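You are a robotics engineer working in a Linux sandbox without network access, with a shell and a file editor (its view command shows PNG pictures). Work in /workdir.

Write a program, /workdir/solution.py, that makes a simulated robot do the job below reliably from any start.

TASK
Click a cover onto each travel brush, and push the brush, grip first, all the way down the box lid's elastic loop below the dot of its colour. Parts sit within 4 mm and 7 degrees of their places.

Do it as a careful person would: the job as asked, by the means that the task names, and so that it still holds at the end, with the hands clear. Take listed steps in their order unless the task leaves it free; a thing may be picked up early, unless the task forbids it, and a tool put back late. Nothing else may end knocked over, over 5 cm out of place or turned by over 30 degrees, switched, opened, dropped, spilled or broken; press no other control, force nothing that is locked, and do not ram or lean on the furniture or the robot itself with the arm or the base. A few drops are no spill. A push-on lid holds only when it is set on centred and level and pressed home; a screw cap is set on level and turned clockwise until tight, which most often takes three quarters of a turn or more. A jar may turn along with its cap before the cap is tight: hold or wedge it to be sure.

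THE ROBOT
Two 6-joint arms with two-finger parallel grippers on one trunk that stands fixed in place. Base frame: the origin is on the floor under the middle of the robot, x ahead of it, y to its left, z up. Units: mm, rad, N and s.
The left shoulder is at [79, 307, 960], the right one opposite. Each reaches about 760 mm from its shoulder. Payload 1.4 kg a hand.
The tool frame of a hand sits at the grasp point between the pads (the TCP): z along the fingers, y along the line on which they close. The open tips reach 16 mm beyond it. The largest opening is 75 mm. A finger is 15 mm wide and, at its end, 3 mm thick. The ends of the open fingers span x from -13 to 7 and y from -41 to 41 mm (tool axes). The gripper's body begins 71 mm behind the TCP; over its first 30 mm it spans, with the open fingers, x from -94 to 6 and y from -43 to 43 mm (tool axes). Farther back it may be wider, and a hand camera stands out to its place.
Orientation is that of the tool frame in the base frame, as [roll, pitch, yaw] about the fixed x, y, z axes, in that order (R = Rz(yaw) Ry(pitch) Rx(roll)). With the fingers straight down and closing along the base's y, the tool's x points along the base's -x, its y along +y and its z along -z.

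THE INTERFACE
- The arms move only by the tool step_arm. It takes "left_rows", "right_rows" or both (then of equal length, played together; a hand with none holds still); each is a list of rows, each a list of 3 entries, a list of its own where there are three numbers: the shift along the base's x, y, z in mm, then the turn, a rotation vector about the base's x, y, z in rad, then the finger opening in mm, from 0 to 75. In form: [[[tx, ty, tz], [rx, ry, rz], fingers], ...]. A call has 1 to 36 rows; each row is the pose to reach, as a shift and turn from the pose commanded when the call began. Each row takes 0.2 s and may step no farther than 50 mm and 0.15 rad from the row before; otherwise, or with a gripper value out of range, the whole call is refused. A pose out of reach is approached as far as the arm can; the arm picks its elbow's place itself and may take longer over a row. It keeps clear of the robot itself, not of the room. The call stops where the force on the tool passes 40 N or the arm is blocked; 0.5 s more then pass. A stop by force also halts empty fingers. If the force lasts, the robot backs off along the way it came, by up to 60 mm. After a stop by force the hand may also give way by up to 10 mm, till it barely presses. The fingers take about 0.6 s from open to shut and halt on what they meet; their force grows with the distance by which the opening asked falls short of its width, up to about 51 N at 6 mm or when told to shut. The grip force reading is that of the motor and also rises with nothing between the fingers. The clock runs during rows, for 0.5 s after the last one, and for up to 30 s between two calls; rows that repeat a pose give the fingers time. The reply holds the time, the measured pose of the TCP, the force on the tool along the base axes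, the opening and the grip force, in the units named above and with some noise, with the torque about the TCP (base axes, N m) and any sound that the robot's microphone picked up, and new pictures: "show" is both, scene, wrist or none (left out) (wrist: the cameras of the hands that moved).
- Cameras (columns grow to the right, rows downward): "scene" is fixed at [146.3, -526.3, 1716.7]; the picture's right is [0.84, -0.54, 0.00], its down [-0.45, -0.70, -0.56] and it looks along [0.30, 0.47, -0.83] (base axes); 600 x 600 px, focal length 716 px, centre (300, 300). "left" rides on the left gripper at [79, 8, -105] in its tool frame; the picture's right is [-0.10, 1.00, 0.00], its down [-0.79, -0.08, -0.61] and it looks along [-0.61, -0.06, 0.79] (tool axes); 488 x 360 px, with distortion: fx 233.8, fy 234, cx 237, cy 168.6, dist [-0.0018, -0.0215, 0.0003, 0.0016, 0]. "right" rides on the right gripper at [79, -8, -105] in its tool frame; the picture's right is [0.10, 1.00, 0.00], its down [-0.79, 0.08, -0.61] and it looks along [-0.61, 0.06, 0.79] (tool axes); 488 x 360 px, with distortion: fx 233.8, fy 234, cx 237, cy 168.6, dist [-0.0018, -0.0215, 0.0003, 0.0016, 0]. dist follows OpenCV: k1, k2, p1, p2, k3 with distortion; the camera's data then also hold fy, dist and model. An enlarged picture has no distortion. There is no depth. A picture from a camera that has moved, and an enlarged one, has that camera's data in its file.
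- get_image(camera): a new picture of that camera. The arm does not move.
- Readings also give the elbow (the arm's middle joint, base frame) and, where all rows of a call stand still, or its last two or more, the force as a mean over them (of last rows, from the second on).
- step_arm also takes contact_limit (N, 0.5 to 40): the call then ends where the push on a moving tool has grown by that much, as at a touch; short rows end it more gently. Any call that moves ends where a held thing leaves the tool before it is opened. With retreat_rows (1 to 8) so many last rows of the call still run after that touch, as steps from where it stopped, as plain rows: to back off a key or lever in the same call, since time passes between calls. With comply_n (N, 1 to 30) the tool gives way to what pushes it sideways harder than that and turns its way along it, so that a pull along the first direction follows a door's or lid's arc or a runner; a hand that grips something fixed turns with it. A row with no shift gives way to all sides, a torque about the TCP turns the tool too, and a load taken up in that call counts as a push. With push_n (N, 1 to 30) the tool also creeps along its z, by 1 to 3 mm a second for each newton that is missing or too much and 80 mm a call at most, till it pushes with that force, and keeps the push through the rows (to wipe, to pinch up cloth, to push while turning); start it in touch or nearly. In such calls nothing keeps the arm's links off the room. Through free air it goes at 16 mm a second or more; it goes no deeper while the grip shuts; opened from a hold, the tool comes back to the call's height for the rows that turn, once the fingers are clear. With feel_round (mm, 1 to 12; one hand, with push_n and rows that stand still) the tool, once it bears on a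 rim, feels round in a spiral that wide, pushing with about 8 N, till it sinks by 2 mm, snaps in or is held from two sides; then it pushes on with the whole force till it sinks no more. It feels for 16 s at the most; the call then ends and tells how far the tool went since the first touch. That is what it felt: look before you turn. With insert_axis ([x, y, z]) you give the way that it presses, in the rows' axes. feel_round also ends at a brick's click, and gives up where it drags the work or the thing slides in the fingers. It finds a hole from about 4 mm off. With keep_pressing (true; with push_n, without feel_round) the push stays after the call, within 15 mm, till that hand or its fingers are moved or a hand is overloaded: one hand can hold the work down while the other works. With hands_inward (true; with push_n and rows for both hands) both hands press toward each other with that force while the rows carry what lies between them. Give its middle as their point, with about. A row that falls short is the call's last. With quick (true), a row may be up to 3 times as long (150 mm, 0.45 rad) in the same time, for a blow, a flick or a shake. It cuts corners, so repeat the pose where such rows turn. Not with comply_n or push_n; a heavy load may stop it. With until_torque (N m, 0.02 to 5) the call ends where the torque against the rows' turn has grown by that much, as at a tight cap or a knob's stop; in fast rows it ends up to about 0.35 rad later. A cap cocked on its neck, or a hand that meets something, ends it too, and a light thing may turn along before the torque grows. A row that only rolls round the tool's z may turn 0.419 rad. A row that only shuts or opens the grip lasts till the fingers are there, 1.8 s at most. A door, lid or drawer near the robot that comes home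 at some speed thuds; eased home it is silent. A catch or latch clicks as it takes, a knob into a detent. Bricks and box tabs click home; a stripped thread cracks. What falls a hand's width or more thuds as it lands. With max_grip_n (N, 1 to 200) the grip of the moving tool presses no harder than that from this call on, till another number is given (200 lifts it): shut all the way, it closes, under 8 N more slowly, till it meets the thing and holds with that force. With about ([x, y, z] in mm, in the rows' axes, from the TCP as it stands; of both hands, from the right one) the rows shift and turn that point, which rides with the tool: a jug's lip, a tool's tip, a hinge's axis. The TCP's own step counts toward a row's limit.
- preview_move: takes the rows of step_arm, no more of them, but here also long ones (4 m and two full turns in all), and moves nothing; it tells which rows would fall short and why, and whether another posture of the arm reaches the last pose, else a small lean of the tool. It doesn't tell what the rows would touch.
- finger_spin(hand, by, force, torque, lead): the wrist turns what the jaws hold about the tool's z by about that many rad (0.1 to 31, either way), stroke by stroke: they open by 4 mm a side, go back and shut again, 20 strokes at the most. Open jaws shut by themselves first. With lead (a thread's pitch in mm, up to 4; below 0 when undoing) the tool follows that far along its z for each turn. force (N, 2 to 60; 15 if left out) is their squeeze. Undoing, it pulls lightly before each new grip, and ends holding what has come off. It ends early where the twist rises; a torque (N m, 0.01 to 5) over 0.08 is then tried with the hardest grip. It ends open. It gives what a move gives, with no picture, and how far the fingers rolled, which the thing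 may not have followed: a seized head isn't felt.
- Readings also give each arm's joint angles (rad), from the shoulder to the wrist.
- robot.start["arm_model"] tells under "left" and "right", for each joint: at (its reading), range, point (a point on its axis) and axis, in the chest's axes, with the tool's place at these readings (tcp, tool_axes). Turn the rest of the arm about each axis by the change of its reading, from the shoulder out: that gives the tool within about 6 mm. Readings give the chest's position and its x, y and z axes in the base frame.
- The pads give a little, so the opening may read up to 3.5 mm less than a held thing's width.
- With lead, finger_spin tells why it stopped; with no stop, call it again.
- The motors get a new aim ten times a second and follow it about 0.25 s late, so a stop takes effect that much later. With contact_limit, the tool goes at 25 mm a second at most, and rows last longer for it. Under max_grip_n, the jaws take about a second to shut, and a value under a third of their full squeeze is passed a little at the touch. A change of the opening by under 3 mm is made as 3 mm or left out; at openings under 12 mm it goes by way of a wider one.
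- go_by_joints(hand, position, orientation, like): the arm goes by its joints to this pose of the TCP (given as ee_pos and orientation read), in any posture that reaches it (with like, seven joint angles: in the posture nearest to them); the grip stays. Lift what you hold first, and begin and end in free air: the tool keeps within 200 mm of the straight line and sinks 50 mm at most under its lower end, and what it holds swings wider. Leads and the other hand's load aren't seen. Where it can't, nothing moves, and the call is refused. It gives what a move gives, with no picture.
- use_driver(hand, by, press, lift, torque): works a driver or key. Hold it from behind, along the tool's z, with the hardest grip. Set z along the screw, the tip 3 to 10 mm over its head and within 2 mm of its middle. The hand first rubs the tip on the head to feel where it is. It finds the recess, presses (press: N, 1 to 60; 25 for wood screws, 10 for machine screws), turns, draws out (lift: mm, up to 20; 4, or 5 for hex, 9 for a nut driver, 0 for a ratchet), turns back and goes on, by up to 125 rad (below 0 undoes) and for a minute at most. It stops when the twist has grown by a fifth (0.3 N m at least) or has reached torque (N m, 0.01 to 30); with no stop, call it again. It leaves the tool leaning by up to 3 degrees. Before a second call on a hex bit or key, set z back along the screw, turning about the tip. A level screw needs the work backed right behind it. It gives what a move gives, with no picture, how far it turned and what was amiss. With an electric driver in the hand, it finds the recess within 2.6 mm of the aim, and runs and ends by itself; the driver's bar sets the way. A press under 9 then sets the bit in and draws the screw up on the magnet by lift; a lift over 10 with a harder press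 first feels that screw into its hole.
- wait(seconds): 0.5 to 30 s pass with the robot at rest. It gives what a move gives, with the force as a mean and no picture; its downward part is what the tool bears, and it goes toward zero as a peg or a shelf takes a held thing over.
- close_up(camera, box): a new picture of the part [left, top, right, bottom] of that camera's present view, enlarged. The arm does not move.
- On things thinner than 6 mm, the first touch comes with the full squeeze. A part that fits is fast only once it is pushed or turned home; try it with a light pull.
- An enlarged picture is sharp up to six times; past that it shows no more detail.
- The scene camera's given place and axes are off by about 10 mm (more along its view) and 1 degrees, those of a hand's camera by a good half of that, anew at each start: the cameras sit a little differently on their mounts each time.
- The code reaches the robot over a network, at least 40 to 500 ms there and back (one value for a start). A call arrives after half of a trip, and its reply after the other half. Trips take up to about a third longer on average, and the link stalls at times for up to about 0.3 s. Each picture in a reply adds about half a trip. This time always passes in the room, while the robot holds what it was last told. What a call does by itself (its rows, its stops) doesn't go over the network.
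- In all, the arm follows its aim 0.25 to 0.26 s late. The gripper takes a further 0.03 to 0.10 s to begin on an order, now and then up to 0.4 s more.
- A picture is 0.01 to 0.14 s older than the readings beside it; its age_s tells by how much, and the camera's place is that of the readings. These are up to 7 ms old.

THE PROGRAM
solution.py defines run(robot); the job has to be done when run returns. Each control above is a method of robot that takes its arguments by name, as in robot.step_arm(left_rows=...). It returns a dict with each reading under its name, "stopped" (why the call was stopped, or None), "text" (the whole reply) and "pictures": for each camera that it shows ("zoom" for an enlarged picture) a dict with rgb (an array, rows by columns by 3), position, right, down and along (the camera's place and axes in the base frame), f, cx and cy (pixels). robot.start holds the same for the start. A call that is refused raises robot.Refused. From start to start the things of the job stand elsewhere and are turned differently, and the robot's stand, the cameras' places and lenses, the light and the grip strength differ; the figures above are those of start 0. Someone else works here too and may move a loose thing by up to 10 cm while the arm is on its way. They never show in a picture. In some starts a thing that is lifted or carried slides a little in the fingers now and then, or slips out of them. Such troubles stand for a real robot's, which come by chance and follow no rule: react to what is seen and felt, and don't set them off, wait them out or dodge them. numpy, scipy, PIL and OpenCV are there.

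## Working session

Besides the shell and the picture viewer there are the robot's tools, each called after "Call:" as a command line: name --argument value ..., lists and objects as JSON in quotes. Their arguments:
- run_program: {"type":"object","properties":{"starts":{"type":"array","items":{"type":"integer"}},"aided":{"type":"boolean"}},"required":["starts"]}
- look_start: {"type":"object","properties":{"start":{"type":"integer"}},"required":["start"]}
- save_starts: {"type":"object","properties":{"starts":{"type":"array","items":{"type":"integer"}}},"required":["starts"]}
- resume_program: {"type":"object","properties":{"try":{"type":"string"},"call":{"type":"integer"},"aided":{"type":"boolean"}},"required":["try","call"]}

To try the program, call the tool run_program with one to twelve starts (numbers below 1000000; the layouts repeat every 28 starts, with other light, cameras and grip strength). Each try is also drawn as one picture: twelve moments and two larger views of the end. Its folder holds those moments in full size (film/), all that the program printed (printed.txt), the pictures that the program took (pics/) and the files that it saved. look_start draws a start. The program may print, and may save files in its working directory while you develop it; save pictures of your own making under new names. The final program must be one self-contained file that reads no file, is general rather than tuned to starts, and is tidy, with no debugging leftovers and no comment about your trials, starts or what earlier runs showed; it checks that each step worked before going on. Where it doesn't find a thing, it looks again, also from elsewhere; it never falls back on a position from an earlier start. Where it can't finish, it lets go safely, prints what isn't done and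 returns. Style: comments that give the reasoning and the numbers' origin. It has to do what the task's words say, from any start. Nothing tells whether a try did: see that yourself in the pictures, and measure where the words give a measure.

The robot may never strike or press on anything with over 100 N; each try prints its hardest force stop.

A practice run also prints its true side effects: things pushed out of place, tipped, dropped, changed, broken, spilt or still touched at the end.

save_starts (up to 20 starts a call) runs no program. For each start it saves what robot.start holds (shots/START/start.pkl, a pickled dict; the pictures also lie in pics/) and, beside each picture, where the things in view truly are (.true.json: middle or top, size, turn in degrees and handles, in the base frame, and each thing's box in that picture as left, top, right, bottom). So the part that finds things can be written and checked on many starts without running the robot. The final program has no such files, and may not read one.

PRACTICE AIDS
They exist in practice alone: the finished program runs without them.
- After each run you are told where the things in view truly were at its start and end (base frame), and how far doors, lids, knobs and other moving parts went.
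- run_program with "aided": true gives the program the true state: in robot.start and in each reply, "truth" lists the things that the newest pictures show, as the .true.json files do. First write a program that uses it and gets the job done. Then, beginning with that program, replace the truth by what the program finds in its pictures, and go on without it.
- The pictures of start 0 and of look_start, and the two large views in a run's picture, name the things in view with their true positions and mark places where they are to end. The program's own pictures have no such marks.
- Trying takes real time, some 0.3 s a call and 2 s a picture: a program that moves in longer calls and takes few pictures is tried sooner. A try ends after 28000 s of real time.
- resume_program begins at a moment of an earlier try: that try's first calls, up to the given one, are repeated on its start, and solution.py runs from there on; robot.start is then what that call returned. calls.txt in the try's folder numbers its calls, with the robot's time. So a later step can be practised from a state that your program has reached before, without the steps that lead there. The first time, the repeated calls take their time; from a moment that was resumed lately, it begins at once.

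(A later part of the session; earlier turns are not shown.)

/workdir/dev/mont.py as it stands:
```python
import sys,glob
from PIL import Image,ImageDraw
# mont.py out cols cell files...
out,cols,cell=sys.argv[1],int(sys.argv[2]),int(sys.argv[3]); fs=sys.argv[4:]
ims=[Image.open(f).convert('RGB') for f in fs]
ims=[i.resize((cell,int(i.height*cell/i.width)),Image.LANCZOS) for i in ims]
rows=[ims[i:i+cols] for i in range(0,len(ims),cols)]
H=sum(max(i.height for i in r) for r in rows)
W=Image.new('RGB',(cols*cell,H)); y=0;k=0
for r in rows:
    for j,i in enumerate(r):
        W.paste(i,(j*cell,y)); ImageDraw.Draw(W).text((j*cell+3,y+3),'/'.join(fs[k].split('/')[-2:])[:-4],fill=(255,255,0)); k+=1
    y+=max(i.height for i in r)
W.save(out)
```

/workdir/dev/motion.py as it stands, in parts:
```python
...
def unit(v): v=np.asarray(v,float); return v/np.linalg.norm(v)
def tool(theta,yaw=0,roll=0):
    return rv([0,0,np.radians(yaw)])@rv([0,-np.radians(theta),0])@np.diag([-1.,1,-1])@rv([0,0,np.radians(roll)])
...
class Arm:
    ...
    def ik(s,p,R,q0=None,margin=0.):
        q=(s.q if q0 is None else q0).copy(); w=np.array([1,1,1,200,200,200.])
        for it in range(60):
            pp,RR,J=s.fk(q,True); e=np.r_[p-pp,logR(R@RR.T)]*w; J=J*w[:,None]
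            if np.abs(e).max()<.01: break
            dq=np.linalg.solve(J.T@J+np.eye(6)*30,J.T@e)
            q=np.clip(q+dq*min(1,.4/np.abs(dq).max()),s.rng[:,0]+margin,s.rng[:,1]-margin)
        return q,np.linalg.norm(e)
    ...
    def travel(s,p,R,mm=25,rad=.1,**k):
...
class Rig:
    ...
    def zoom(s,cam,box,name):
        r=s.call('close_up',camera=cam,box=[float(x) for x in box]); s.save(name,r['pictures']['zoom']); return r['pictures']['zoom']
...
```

Call:
run_program --starts '[0]' --aided true

```text
start 0: the program ran to its end; ended at 101 s after 66 calls; force stops 0; side effects: none; picture: runs/007_start0/film.png
truly, at the start (base frame, mm): walnut sketch box middle [440.0, -140.0, 760.0], turned -90.0 degrees; red travel brush middle [471.0, 75.0, 798.0], turned -80.0 degrees; yellow travel brush middle [456.0, 154.0, 799.0], turned -80.0 degrees; green travel brush middle [478.0, 36.0, 800.0], turned -80.0 degrees; blue travel brush middle [463.0, 114.0, 801.0], turned -80.0 degrees; brass travel cover middle [488.0, -292.0, 798.0], turned -95.0 degrees; brass travel cover middle [485.0, -332.0, 798.0], turned -95.0 degrees; brass travel cover middle [481.0, -372.0, 798.0], turned -95.0 degrees; brass travel cover middle [477.0, -412.0, 798.0], turned -95.0 degrees; label middle [666.0, 445.0, 815.0], turned -90.0 degrees; drilled brush stand middle [467.0, 95.0, 757.0], turned -80.0 degrees; cover peg block middle [483.0, -352.0, 759.0], turned -95.0 degrees; teal mailer right front ear middle [527.0, 690.0, 741.0], turned to -0.0 degrees (shut 90.0, open 0.0); teal mailer right inner wall middle [610.0, 623.0, 741.0], turned to 0.0 degrees (shut 90.0, open 0.0)
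truly, at the end (base frame, mm): walnut sketch box middle [440.0, -140.0, 760.0], turned -90.0 degrees; red travel brush middle [471.0, 75.0, 798.0], turned -80.0 degrees; yellow travel brush middle [456.0, 154.0, 799.0], turned -80.0 degrees; green travel brush middle [478.0, 36.0, 800.0], turned -80.0 degrees; blue travel brush middle [463.0, 114.0, 801.0], turned -80.0 degrees; brass travel cover middle [488.0, -292.0, 798.0], turned -95.0 degrees; brass travel cover middle [485.0, -332.0, 798.0], turned -95.0 degrees; brass travel cover middle [481.0, -372.0, 798.0], turned -95.0 degrees; brass travel cover middle [477.0, -412.0, 798.0], turned -95.0 degrees; cover peg block middle [483.0, -352.0, 759.0], turned -95.0 degrees; blue brush loop middle [582.0, -191.0, 795.0], slid to -0.0 (shut 0.0, open 3.0); green brush loop middle [582.0, -157.0, 795.0], slid to -0.0 (shut 0.0, open 3.0); drilled brush stand middle [467.0, 95.0, 757.0], turned -80.0 degrees; yellow brush loop middle [582.0, -123.0, 795.0], slid to -0.0 (shut 0.0, open 3.0); walnut box lid middle [647.0, -140.0, 832.0], turned to 145.0 degrees (shut 0.0, open 145.0); label middle [666.0, 445.0, 815.0], turned -90.0 degrees
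truly, parts that move: teal mailer right front ear turns from 90 (shut) to 0 (open) degrees: -0 at the start, -0 to -0 on the way, -0 at the end; teal mailer right inner wall turns from 90 (shut) to 0 (open) degrees: 0 at the start, 0 to 0 on the way, 0 at the end; blue brush loop slides from 0 (shut) to 3 (open) mm: -0 at the start, -0 to -0 on the way, -0 at the end; green brush loop slides from 0 (shut) to 3 (open) mm: -0 at the start, -0 to -0 on the way, -0 at the end; walnut box lid turns from 0 (shut) to 145 (open) degrees: 145 at the start, 145 to 145 on the way, 145 at the end; yellow brush loop slides from 0 (shut) to 3 (open) mm: -0 at the start, -0 to -0 on the way, -0 at the end; red brush loop slides from 0 (shut) to 3 (open) mm: -0 at the start, -0 to -0 on the way, -0 at the end
unreachable 283.3902530768488
(12, np.float64(220.36628598767098), np.float64(53.47726169110953)) [-0.09  0.57  3.04 -1.52  1.57 -1.35]
unreachable 204.75806244775833
(12, np.float64(151.6748495961015), np.float64(36.527320573198594)) [-0.3   0.39  2.93 -1.52  1.37  0.3 ]
74.9
40.0
11.9
0.0
```

```bash
cd /workdir/runs/007_start0; cat > /workdir/dev/viz.py <<'E'
import pickle,numpy as np,cv2
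from scipy.spatial.transform import Rotation as Rot
np.set_printoptions(precision=2,suppress=True,linewidth=200)
def proj(c,P):
    d=np.asarray(P,float)-c['position']; z=d@c['along']
    return np.stack([c['cx']+c['f']*(d@c['right'])/z,c['cy']+c['f']*(d@c['down'])/z],-1)
def load(n): return pickle.load(open(n+'.pkl','rb'))
def pose(r,h): return np.array(r[h+'_ee_pos']),Rot.from_euler('xyz',r[h+'_orientation']).as_matrix()
E
cat > /tmp/a.py <<'E'
import sys; sys.path.insert(0,'/workdir/dev')
from viz import *
for n,ax in (('side',0),('back',1),('side2',0),('back2',1)):
    c,r,_=load(n); p,R=pose(r,'right')
    s=4 if '2' not in n else 8
    a,b=np.meshgrid((np.arange(800)-(500 if ax==0 else 400))/s,(np.arange(800)-(600 if s==4 else 500))/s)
    P=p+a[...,None]*R[:,ax]+b[...,None]*R[:,2]
    uv=proj(c,P).astype(np.float32); im=cv2.remap(c['rgb'],uv[...,0],uv[...,1],1)
    im=(255*(im/255.)**.5).astype(np.uint8)
    for k in range(-200,200,10):
        x=int(k*s+(500 if ax==0 else 400)); y=int(k*s+(600 if s==4 else 500))
        col=(255,0,0) if k==0 else (0,160,255)
        im[::3,x:x+1]=col if 0<=x<800 else im[::3,x:x+1]
        if 0<=y<800: im[y,::3]=col
    cv2.imwrite(n+'_r.png',im[...,::-1])
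E
python3 /tmp/a.py; python3 ../../dev/mont.py /tmp/m.png 2 800 side_r.png back_r.png side2_r.png back2_r.png;  python3 ../../dev/mont.py /tmp/m2.png 4 488 f75.png f40.png f12.png f0.png c1.png c2.png c3.png b1.png b2.png b3.png l0.png lz0.png l1.png lz1.png l2.png lz2.png
```

```text
(no output)
```

View /tmp/m.png

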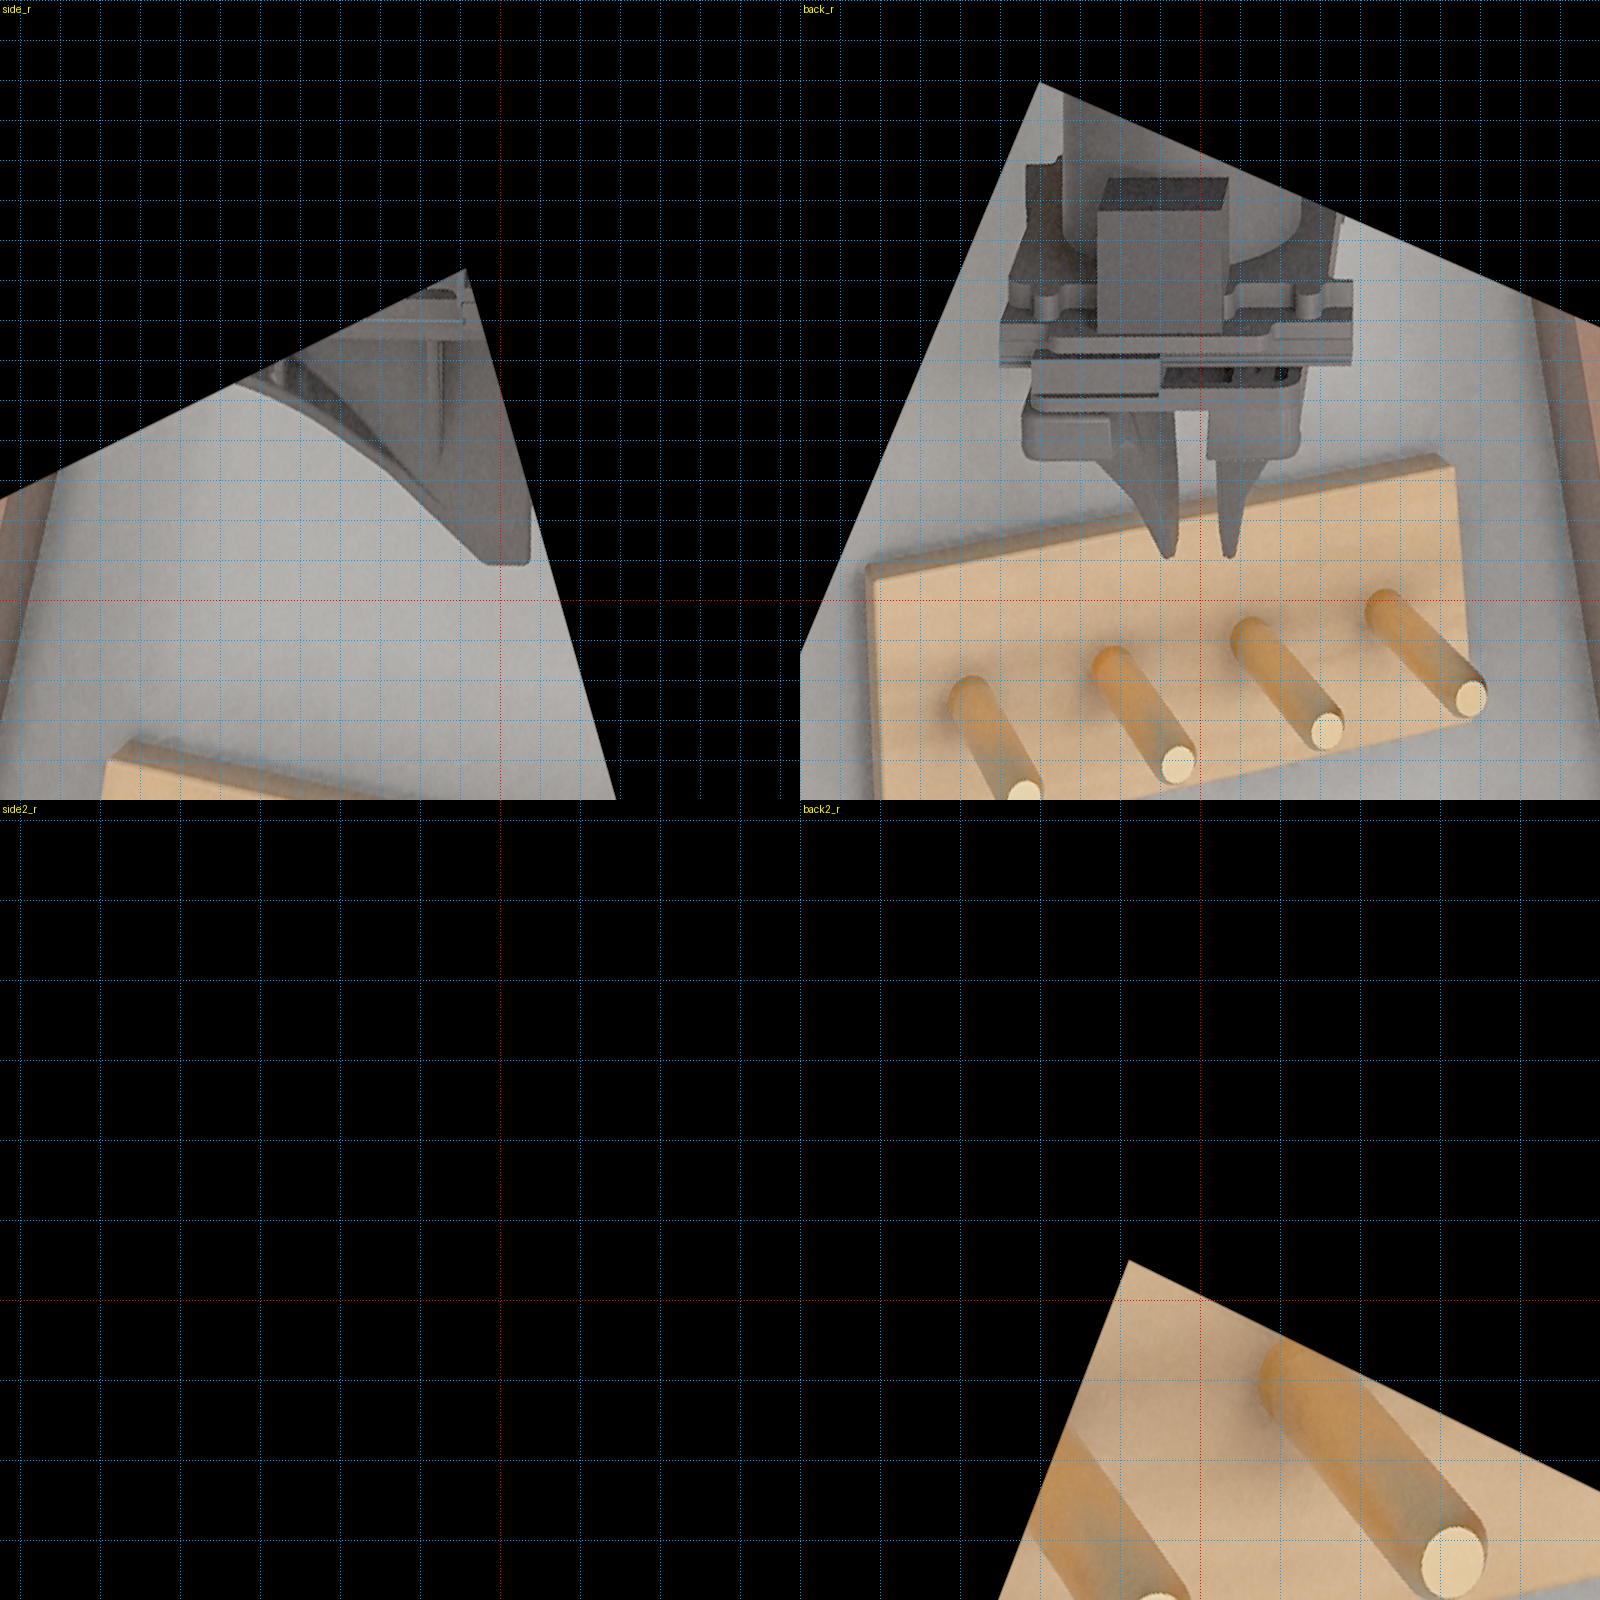

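View /tmp/m2.png

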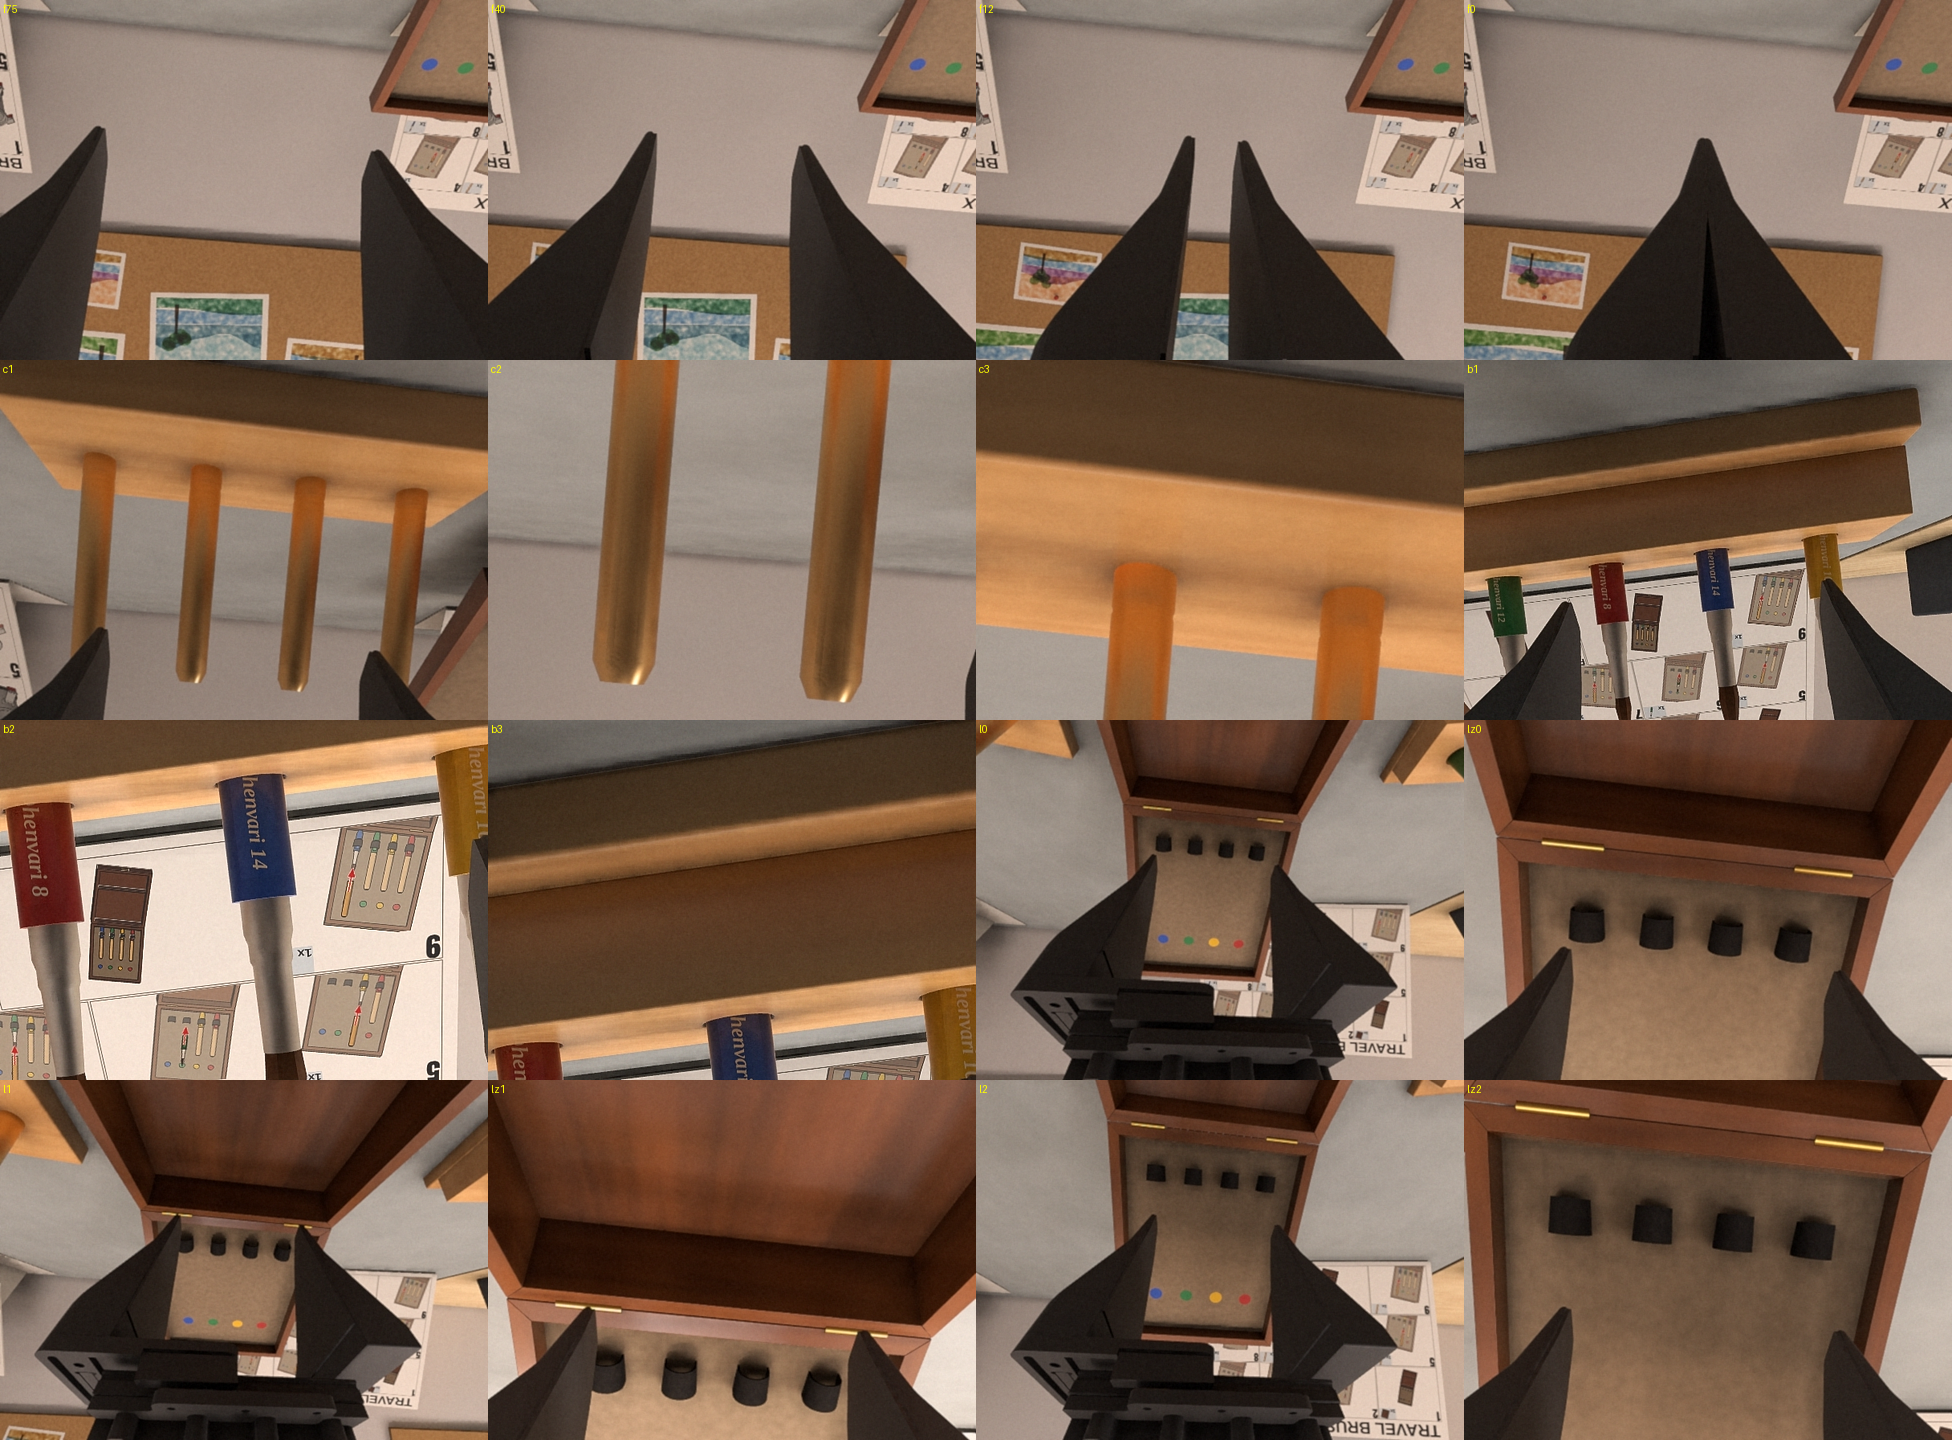

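```bash
cd /workdir
cat dev/motion.py - > solution.py <<'E'
import json
def run(robot):
    g=Rig(robot); R=g.arms['right']; L=g.arms['left']
    T={t['name']:t for t in g.truth}
    box=np.array(T['walnut sketch box']['centre']); rng=np.random.default_rng(int(box[0]+box[1]))
    L.travel([330,330,1000],tool(10,0)); R.travel([330,-330,1000],tool(10,0))
    st=np.mean([t['centre'] for t in robot.start['truth'] if 'travel brush' in t['name'] and 'leaf' not in t['name']][:4],0)
    cv=np.mean([t['centre'] for t in robot.start['truth'] if 'brass' in t['name']][:4],0)
    pickle.dump(robot.start,open('start.pkl','wb'))
    def view(A,target,dist,th,yaw,name,z):
        Rr=tool(th,yaw); cam=np.array([79,8 if A is L else -8,-105.]); d=unit([-.61+.2,0,.79+.15])
        p=target-Rr@(cam+d*dist)
        if A.ik(p,Rr,margin=.08)[1]>1: print('skip',name); return
        if p[2]<870 and A.p[2]>900: A.travel([p[0],p[1],920],Rr)
        A.travel(p,Rr); g.zoom(A.hand,[237-244/z,max(0,110-180/z),237+244/z,max(0,110-180/z)+360/z],name)
    lid=box+[170,0,55]
    for A,s in ((R,1),(L,-1)):
        for i in range(14):
            view(A,lid,rng.uniform(215,290),rng.uniform(10,58),s*rng.uniform(-10,40),f'lid_{A.hand}{i}',1.3)
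        A.travel(A.p+[-50,0,60],A.R); A.travel([330,-s*330,1000],tool(10,0))
    for i in range(6):
        view(R,cv,rng.uniform(220,260),rng.uniform(5,40),rng.uniform(-30,30),f'peg_right{i}',1.5)
    R.travel([330,-330,1000],tool(10,0))
    for i in range(6):
        view(L,st,rng.uniform(230,260),rng.uniform(5,35),rng.uniform(-50,10),f'stand_left{i}',1.5)
    L.travel([330,330,1000],tool(10,0))
E
```

```text
(no output)
```

Call:
run_program --starts '[0,22,24]' --aided true

```text
start 0: the program ran to its end; ended at 103 s after 60 calls; force stops 0; side effects: none; picture: runs/008_start0/film.png
truly, at the start (base frame, mm): walnut sketch box middle [440.0, -140.0, 760.0], turned -90.0 degrees; red travel brush middle [471.0, 75.0, 798.0], turned -80.0 degrees; yellow travel brush middle [456.0, 154.0, 799.0], turned -80.0 degrees; green travel brush middle [478.0, 36.0, 800.0], turned -80.0 degrees; blue travel brush middle [463.0, 114.0, 801.0], turned -80.0 degrees; brass travel cover middle [488.0, -292.0, 798.0], turned -95.0 degrees; brass travel cover middle [485.0, -332.0, 798.0], turned -95.0 degrees; brass travel cover middle [481.0, -372.0, 798.0], turned -95.0 degrees; brass travel cover middle [477.0, -412.0, 798.0], turned -95.0 degrees; label middle [666.0, 445.0, 815.0], turned -90.0 degrees; drilled brush stand middle [467.0, 95.0, 757.0], turned -80.0 degrees; cover peg block middle [483.0, -352.0, 759.0], turned -95.0 degrees; teal mailer right front ear middle [527.0, 690.0, 741.0], turned to -0.0 degrees (shut 90.0, open 0.0); teal mailer right inner wall middle [610.0, 623.0, 741.0], turned to 0.0 degrees (shut 90.0, open 0.0)
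truly, at the end (base frame, mm): walnut sketch box middle [440.0, -140.0, 760.0], turned -90.0 degrees; red travel brush middle [471.0, 75.0, 798.0], turned -80.0 degrees; yellow travel brush middle [456.0, 154.0, 799.0], turned -80.0 degrees; green travel brush middle [478.0, 36.0, 800.0], turned -80.0 degrees; blue travel brush middle [463.0, 114.0, 801.0], turned -80.0 degrees; brass travel cover middle [488.0, -292.0, 798.0], turned -95.0 degrees; brass travel cover middle [485.0, -332.0, 798.0], turned -95.0 degrees; brass travel cover middle [481.0, -372.0, 798.0], turned -95.0 degrees; brass travel cover middle [477.0, -412.0, 798.0], turned -95.0 degrees; cover peg block middle [483.0, -352.0, 759.0], turned -95.0 degrees; blue brush loop middle [582.0, -191.0, 795.0], slid to -0.0 (shut 0.0, open 3.0); drilled brush stand middle [467.0, 95.0, 757.0], turned -80.0 degrees; green brush loop middle [582.0, -157.0, 795.0], slid to -0.0 (shut 0.0, open 3.0); yellow brush loop middle [582.0, -123.0, 795.0], slid to -0.0 (shut 0.0, open 3.0); label middle [666.0, 445.0, 815.0], turned -90.0 degrees; red brush loop middle [582.0, -89.0, 795.0], slid to -0.0 (shut 0.0, open 3.0)
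truly, parts that move: teal mailer right front ear turns from 90 (shut) to 0 (open) degrees: -0 at the start, -0 to -0 on the way, -0 at the end; teal mailer right inner wall turns from 90 (shut) to 0 (open) degrees: 0 at the start, 0 to 0 on the way, 0 at the end; blue brush loop slides from 0 (shut) to 3 (open) mm: -0 at the start, -0 to -0 on the way, -0 at the end; green brush loop slides from 0 (shut) to 3 (open) mm: -0 at the start, -0 to -0 on the way, -0 at the end; yellow brush loop slides from 0 (shut) to 3 (open) mm: -0 at the start, -0 to -0 on the way, -0 at the end; red brush loop slides from 0 (shut) to 3 (open) mm: -0 at the start, -0 to -0 on the way, -0 at the end; walnut box lid turns from 0 (shut) to 145 (open) degrees: 145 at the start, 145 to 145 on the way, 145 at the end
skip lid_right12
skip lid_left0
skip lid_left1
skip lid_left2
skip lid_left3
skip lid_left4
skip lid_left5
skip lid_left6
skip lid_left7
skip lid_left8
skip lid_left10
skip lid_left11
skip lid_left12
skip lid_left13

start 22: the program ran to its end; ended at 98 s after 66 calls; force stops 0; side effects: none; picture: runs/008_start22/film.png
truly, at the start (base frame, mm): walnut sketch box middle [390.0, -40.0, 760.0], turned -90.0 degrees; red travel brush middle [445.0, 172.0, 798.0], turned -80.0 degrees; yellow travel brush middle [432.0, 251.0, 799.0], turned -80.0 degrees; green travel brush middle [452.0, 133.0, 800.0], turned -80.0 degrees; blue travel brush middle [439.0, 212.0, 801.0], turned -80.0 degrees; brass travel cover middle [450.0, -216.0, 798.0], turned -88.0 degrees; brass travel cover middle [451.0, -256.0, 798.0], turned -88.0 degrees; brass travel cover middle [453.0, -296.0, 798.0], turned -88.0 degrees; brass travel cover middle [454.0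, -336.0, 798.0], turned -88.0 degrees; blue brush loop middle [532.0, -91.0, 795.0], slid to -0.0 (shut 0.0, open 3.0); green brush loop middle [532.0, -57.0, 795.0], slid to -0.0 (shut 0.0, open 3.0); cover peg block middle [452.0, -276.0, 759.0], turned -88.0 degrees; yellow brush loop middle [532.0, -23.0, 795.0], slid to -0.0 (shut 0.0, open 3.0); red brush loop middle [532.0, 11.0, 795.0], slid to -0.0 (shut 0.0, open 3.0); walnut box lid middle [597.0, -40.0, 832.0], turned to 145.0 degrees (shut 0.0, open 145.0); drilled brush stand middle [442.0, 192.0, 757.0], turned -80.0 degrees
truly, at the end (base frame, mm): walnut sketch box middle [390.0, -40.0, 760.0], turned -90.0 degrees; red travel brush middle [445.0, 172.0, 798.0], turned -80.0 degrees; yellow travel brush middle [432.0, 251.0, 799.0], turned -80.0 degrees; green travel brush middle [452.0, 133.0, 800.0], turned -80.0 degrees; blue travel brush middle [439.0, 212.0, 801.0], turned -80.0 degrees; brass travel cover middle [450.0, -216.0, 798.0], turned -88.0 degrees; brass travel cover middle [451.0, -256.0, 798.0], turned -88.0 degrees; brass travel cover middle [453.0, -296.0, 798.0], turned -88.0 degrees; brass travel cover middle [454.0, -336.0, 798.0], turned -88.0 degrees; cover peg block middle [452.0, -276.0, 759.0], turned -88.0 degrees; drilled brush stand middle [442.0, 192.0, 757.0], turned -80.0 degrees; blue brush loop middle [532.0, -91.0, 795.0], slid to -0.0 (shut 0.0, open 3.0); green brush loop middle [532.0, -57.0, 795.0], slid to -0.0 (shut 0.0, open 3.0); label middle [616.0, 545.0, 815.0], turned -90.0 degrees; yellow brush loop middle [532.0, -23.0, 795.0], slid to -0.0 (shut 0.0, open 3.0); first toggle clip middle [570.0, -595.0, 773.0], turned to 115.0 degrees (shut 0.0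, open 115.0)
truly, parts that move: blue brush loop slides from 0 (shut) to 3 (open) mm: -0 at the start, -0 to -0 on the way, -0 at the end; green brush loop slides from 0 (shut) to 3 (open) mm: -0 at the start, -0 to -0 on the way, -0 at the end; yellow brush loop slides from 0 (shut) to 3 (open) mm: -0 at the start, -0 to -0 on the way, -0 at the end; red brush loop slides from 0 (shut) to 3 (open) mm: -0 at the start, -0 to -0 on the way, -0 at the end; walnut box lid turns from 0 (shut) to 145 (open) degrees: 145 at the start, 145 to 145 on the way, 145 at the end; first toggle clip turns from 0 (shut) to 115 (open) degrees: 115 at the start, 115 to 115 on the way, 115 at the end
skip lid_right2
skip lid_right3
skip lid_right9
skip lid_right13
skip lid_left0
skip lid_left2
skip lid_left3
skip lid_left4
skip lid_left6
skip lid_left7
skip lid_left9

start 24: the program ran to its end; ended at 133 s after 79 calls; force stops 0; side effects: none; picture: runs/008_start24/film.png
truly, at the start (base frame, mm): walnut sketch box middle [390.0, 10.0, 760.0], turned -90.0 degrees; red travel brush middle [431.0, 209.0, 798.0], turned -87.0 degrees; yellow travel brush middle [426.0, 289.0, 799.0], turned -87.0 degrees; green travel brush middle [433.0, 169.0, 800.0], turned -87.0 degrees; blue travel brush middle [429.0, 249.0, 801.0], turned -87.0 degrees; brass travel cover middle [402.0, -150.0, 798.0], turned -81.0 degrees; brass travel cover middle [408.0, -190.0, 798.0], turned -81.0 degrees; brass travel cover middle [414.0, -229.0, 798.0], turned -81.0 degrees; brass travel cover middle [420.0, -269.0, 798.0], turned -81.0 degrees; drilled brush stand middle [430.0, 229.0, 757.0], turned -87.0 degrees; cover peg block middle [411.0, -209.0, 759.0],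 turned -81.0 degrees; first toggle clip middle [570.0, -545.0, 773.0], turned to 115.0 degrees (shut 0.0, open 115.0); label middle [616.0, 595.0, 815.0], turned -90.0 degrees
truly, at the end (base frame, mm): walnut sketch box middle [390.0, 10.0, 760.0], turned -90.0 degrees; red travel brush middle [431.0, 209.0, 798.0], turned -87.0 degrees; yellow travel brush middle [426.0, 289.0, 799.0], turned -87.0 degrees; green travel brush middle [433.0, 169.0, 800.0], turned -87.0 degrees; blue travel brush middle [429.0, 249.0, 801.0], turned -87.0 degrees; brass travel cover middle [402.0, -150.0, 798.0], turned -81.0 degrees; brass travel cover middle [408.0, -190.0, 798.0], turned -81.0 degrees; brass travel cover middle [414.0, -229.0, 798.0], turned -81.0 degrees; brass travel cover middle [420.0, -269.0, 798.0], turned -81.0 degrees; drilled brush stand middle [430.0, 229.0, 757.0], turned -87.0 degrees; cover peg block middle [411.0, -209.0, 759.0], turned -81.0 degrees; red brush loop middle [532.0, 61.0, 795.0], slid to -0.0 (shut 0.0, open 3.0); first toggle clip middle [570.0, -545.0, 773.0], turned to 115.0 degrees (shut 0.0, open 115.0); blue brush loop middle [532.0, -41.0, 795.0], slid to -0.0 (shut 0.0, open 3.0); yellow brush loop middle [532.0, 27.0, 795.0], slid to -0.0 (shut 0.0, open 3.0); third toggle clip middle [653.0, -497.0, 773.0], turned to 115.0 degrees (shut 0.0, open 115.0)
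truly, parts that move: first toggle clip turns from 0 (shut) to 115 (open) degrees: 115 at the start, 115 to 115 on the way, 115 at the end; red brush loop slides from 0 (shut) to 3 (open) mm: -0 at the start, -0 to -0 on the way, -0 at the end; yellow brush loop slides from 0 (shut) to 3 (open) mm: -0 at the start, -0 to -0 on the way, -0 at the end; green brush loop slides from 0 (shut) to 3 (open) mm: -0 at the start, -0 to -0 on the way, -0 at the end; blue brush loop slides from 0 (shut) to 3 (open) mm: -0 at the start, -0 to -0 on the way, -0 at the end; third toggle clip turns from 0 (shut) to 115 (open) degrees: 115 at the start, 115 to 115 on the way, 115 at the end; walnut box lid turns from 0 (shut) to 145 (open) degrees: 145 at the start, 145 to 145 on the way, 145 at the end
skip lid_right4
skip lid_right7
skip lid_left3
skip lid_left4
skip lid_left13
```

```bash
cd /workdir; cat > /tmp/a.py <<'E'
import sys,json; sys.path.insert(0,'/workdir/dev')
from viz import *
def L(n):
    c=json.load(open(n+'.json')); c={k:np.array(v) if isinstance(v,list) else v for k,v in c.items()}; c['rgb']=cv2.imread(n+'.png')[...,::-1]; return c
def rect(c,o,ex,ey,s,W,H,x0,y0):
    a,b=np.meshgrid(np.arange(W)/s+x0,np.arange(H)/s+y0)
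    uv=proj(c,o+a[...,None]*ex+b[...,None]*ey).astype(np.float32)-.5; im=cv2.remap(c['rgb'],uv[...,0],uv[...,1],1)
    im=(255*(im/255.)**.6).astype(np.uint8)
    for k in range(-300,300,10):
        x=int((k-x0)*s); y=int((k-y0)*s); col=(255,0,0) if k%50==0 else (0,160,255)
        if 0<=x<W: im[::4,x]=col
        if 0<=y<H: im[y,::4]=col
    return im
c=L('runs/003_start0/pics/006_zoom')
U=np.array([np.cos(np.radians(35)),0,np.sin(np.radians(35))]); N=np.array([-U[2],0,U[0]]); V=np.array([0,1.,0])
o=np.array([550,-140,780.])
a=rect(c,o,-V,-U,4,880,1000,-110,-235)
c=L('runs/003_start0/pics/008_zoom'); t=np.radians(10)
b=rect(c,np.array([467,95,774.]),np.array([np.cos(t),np.sin(t),0]),np.array([np.sin(t),-np.cos(t),0]),4,500,1000,-60,-125)
cv2.imwrite('/tmp/m.png',np.hstack([a,b])[...,::-1])
E
python3 /tmp/a.py
```

```text
(no output)
```

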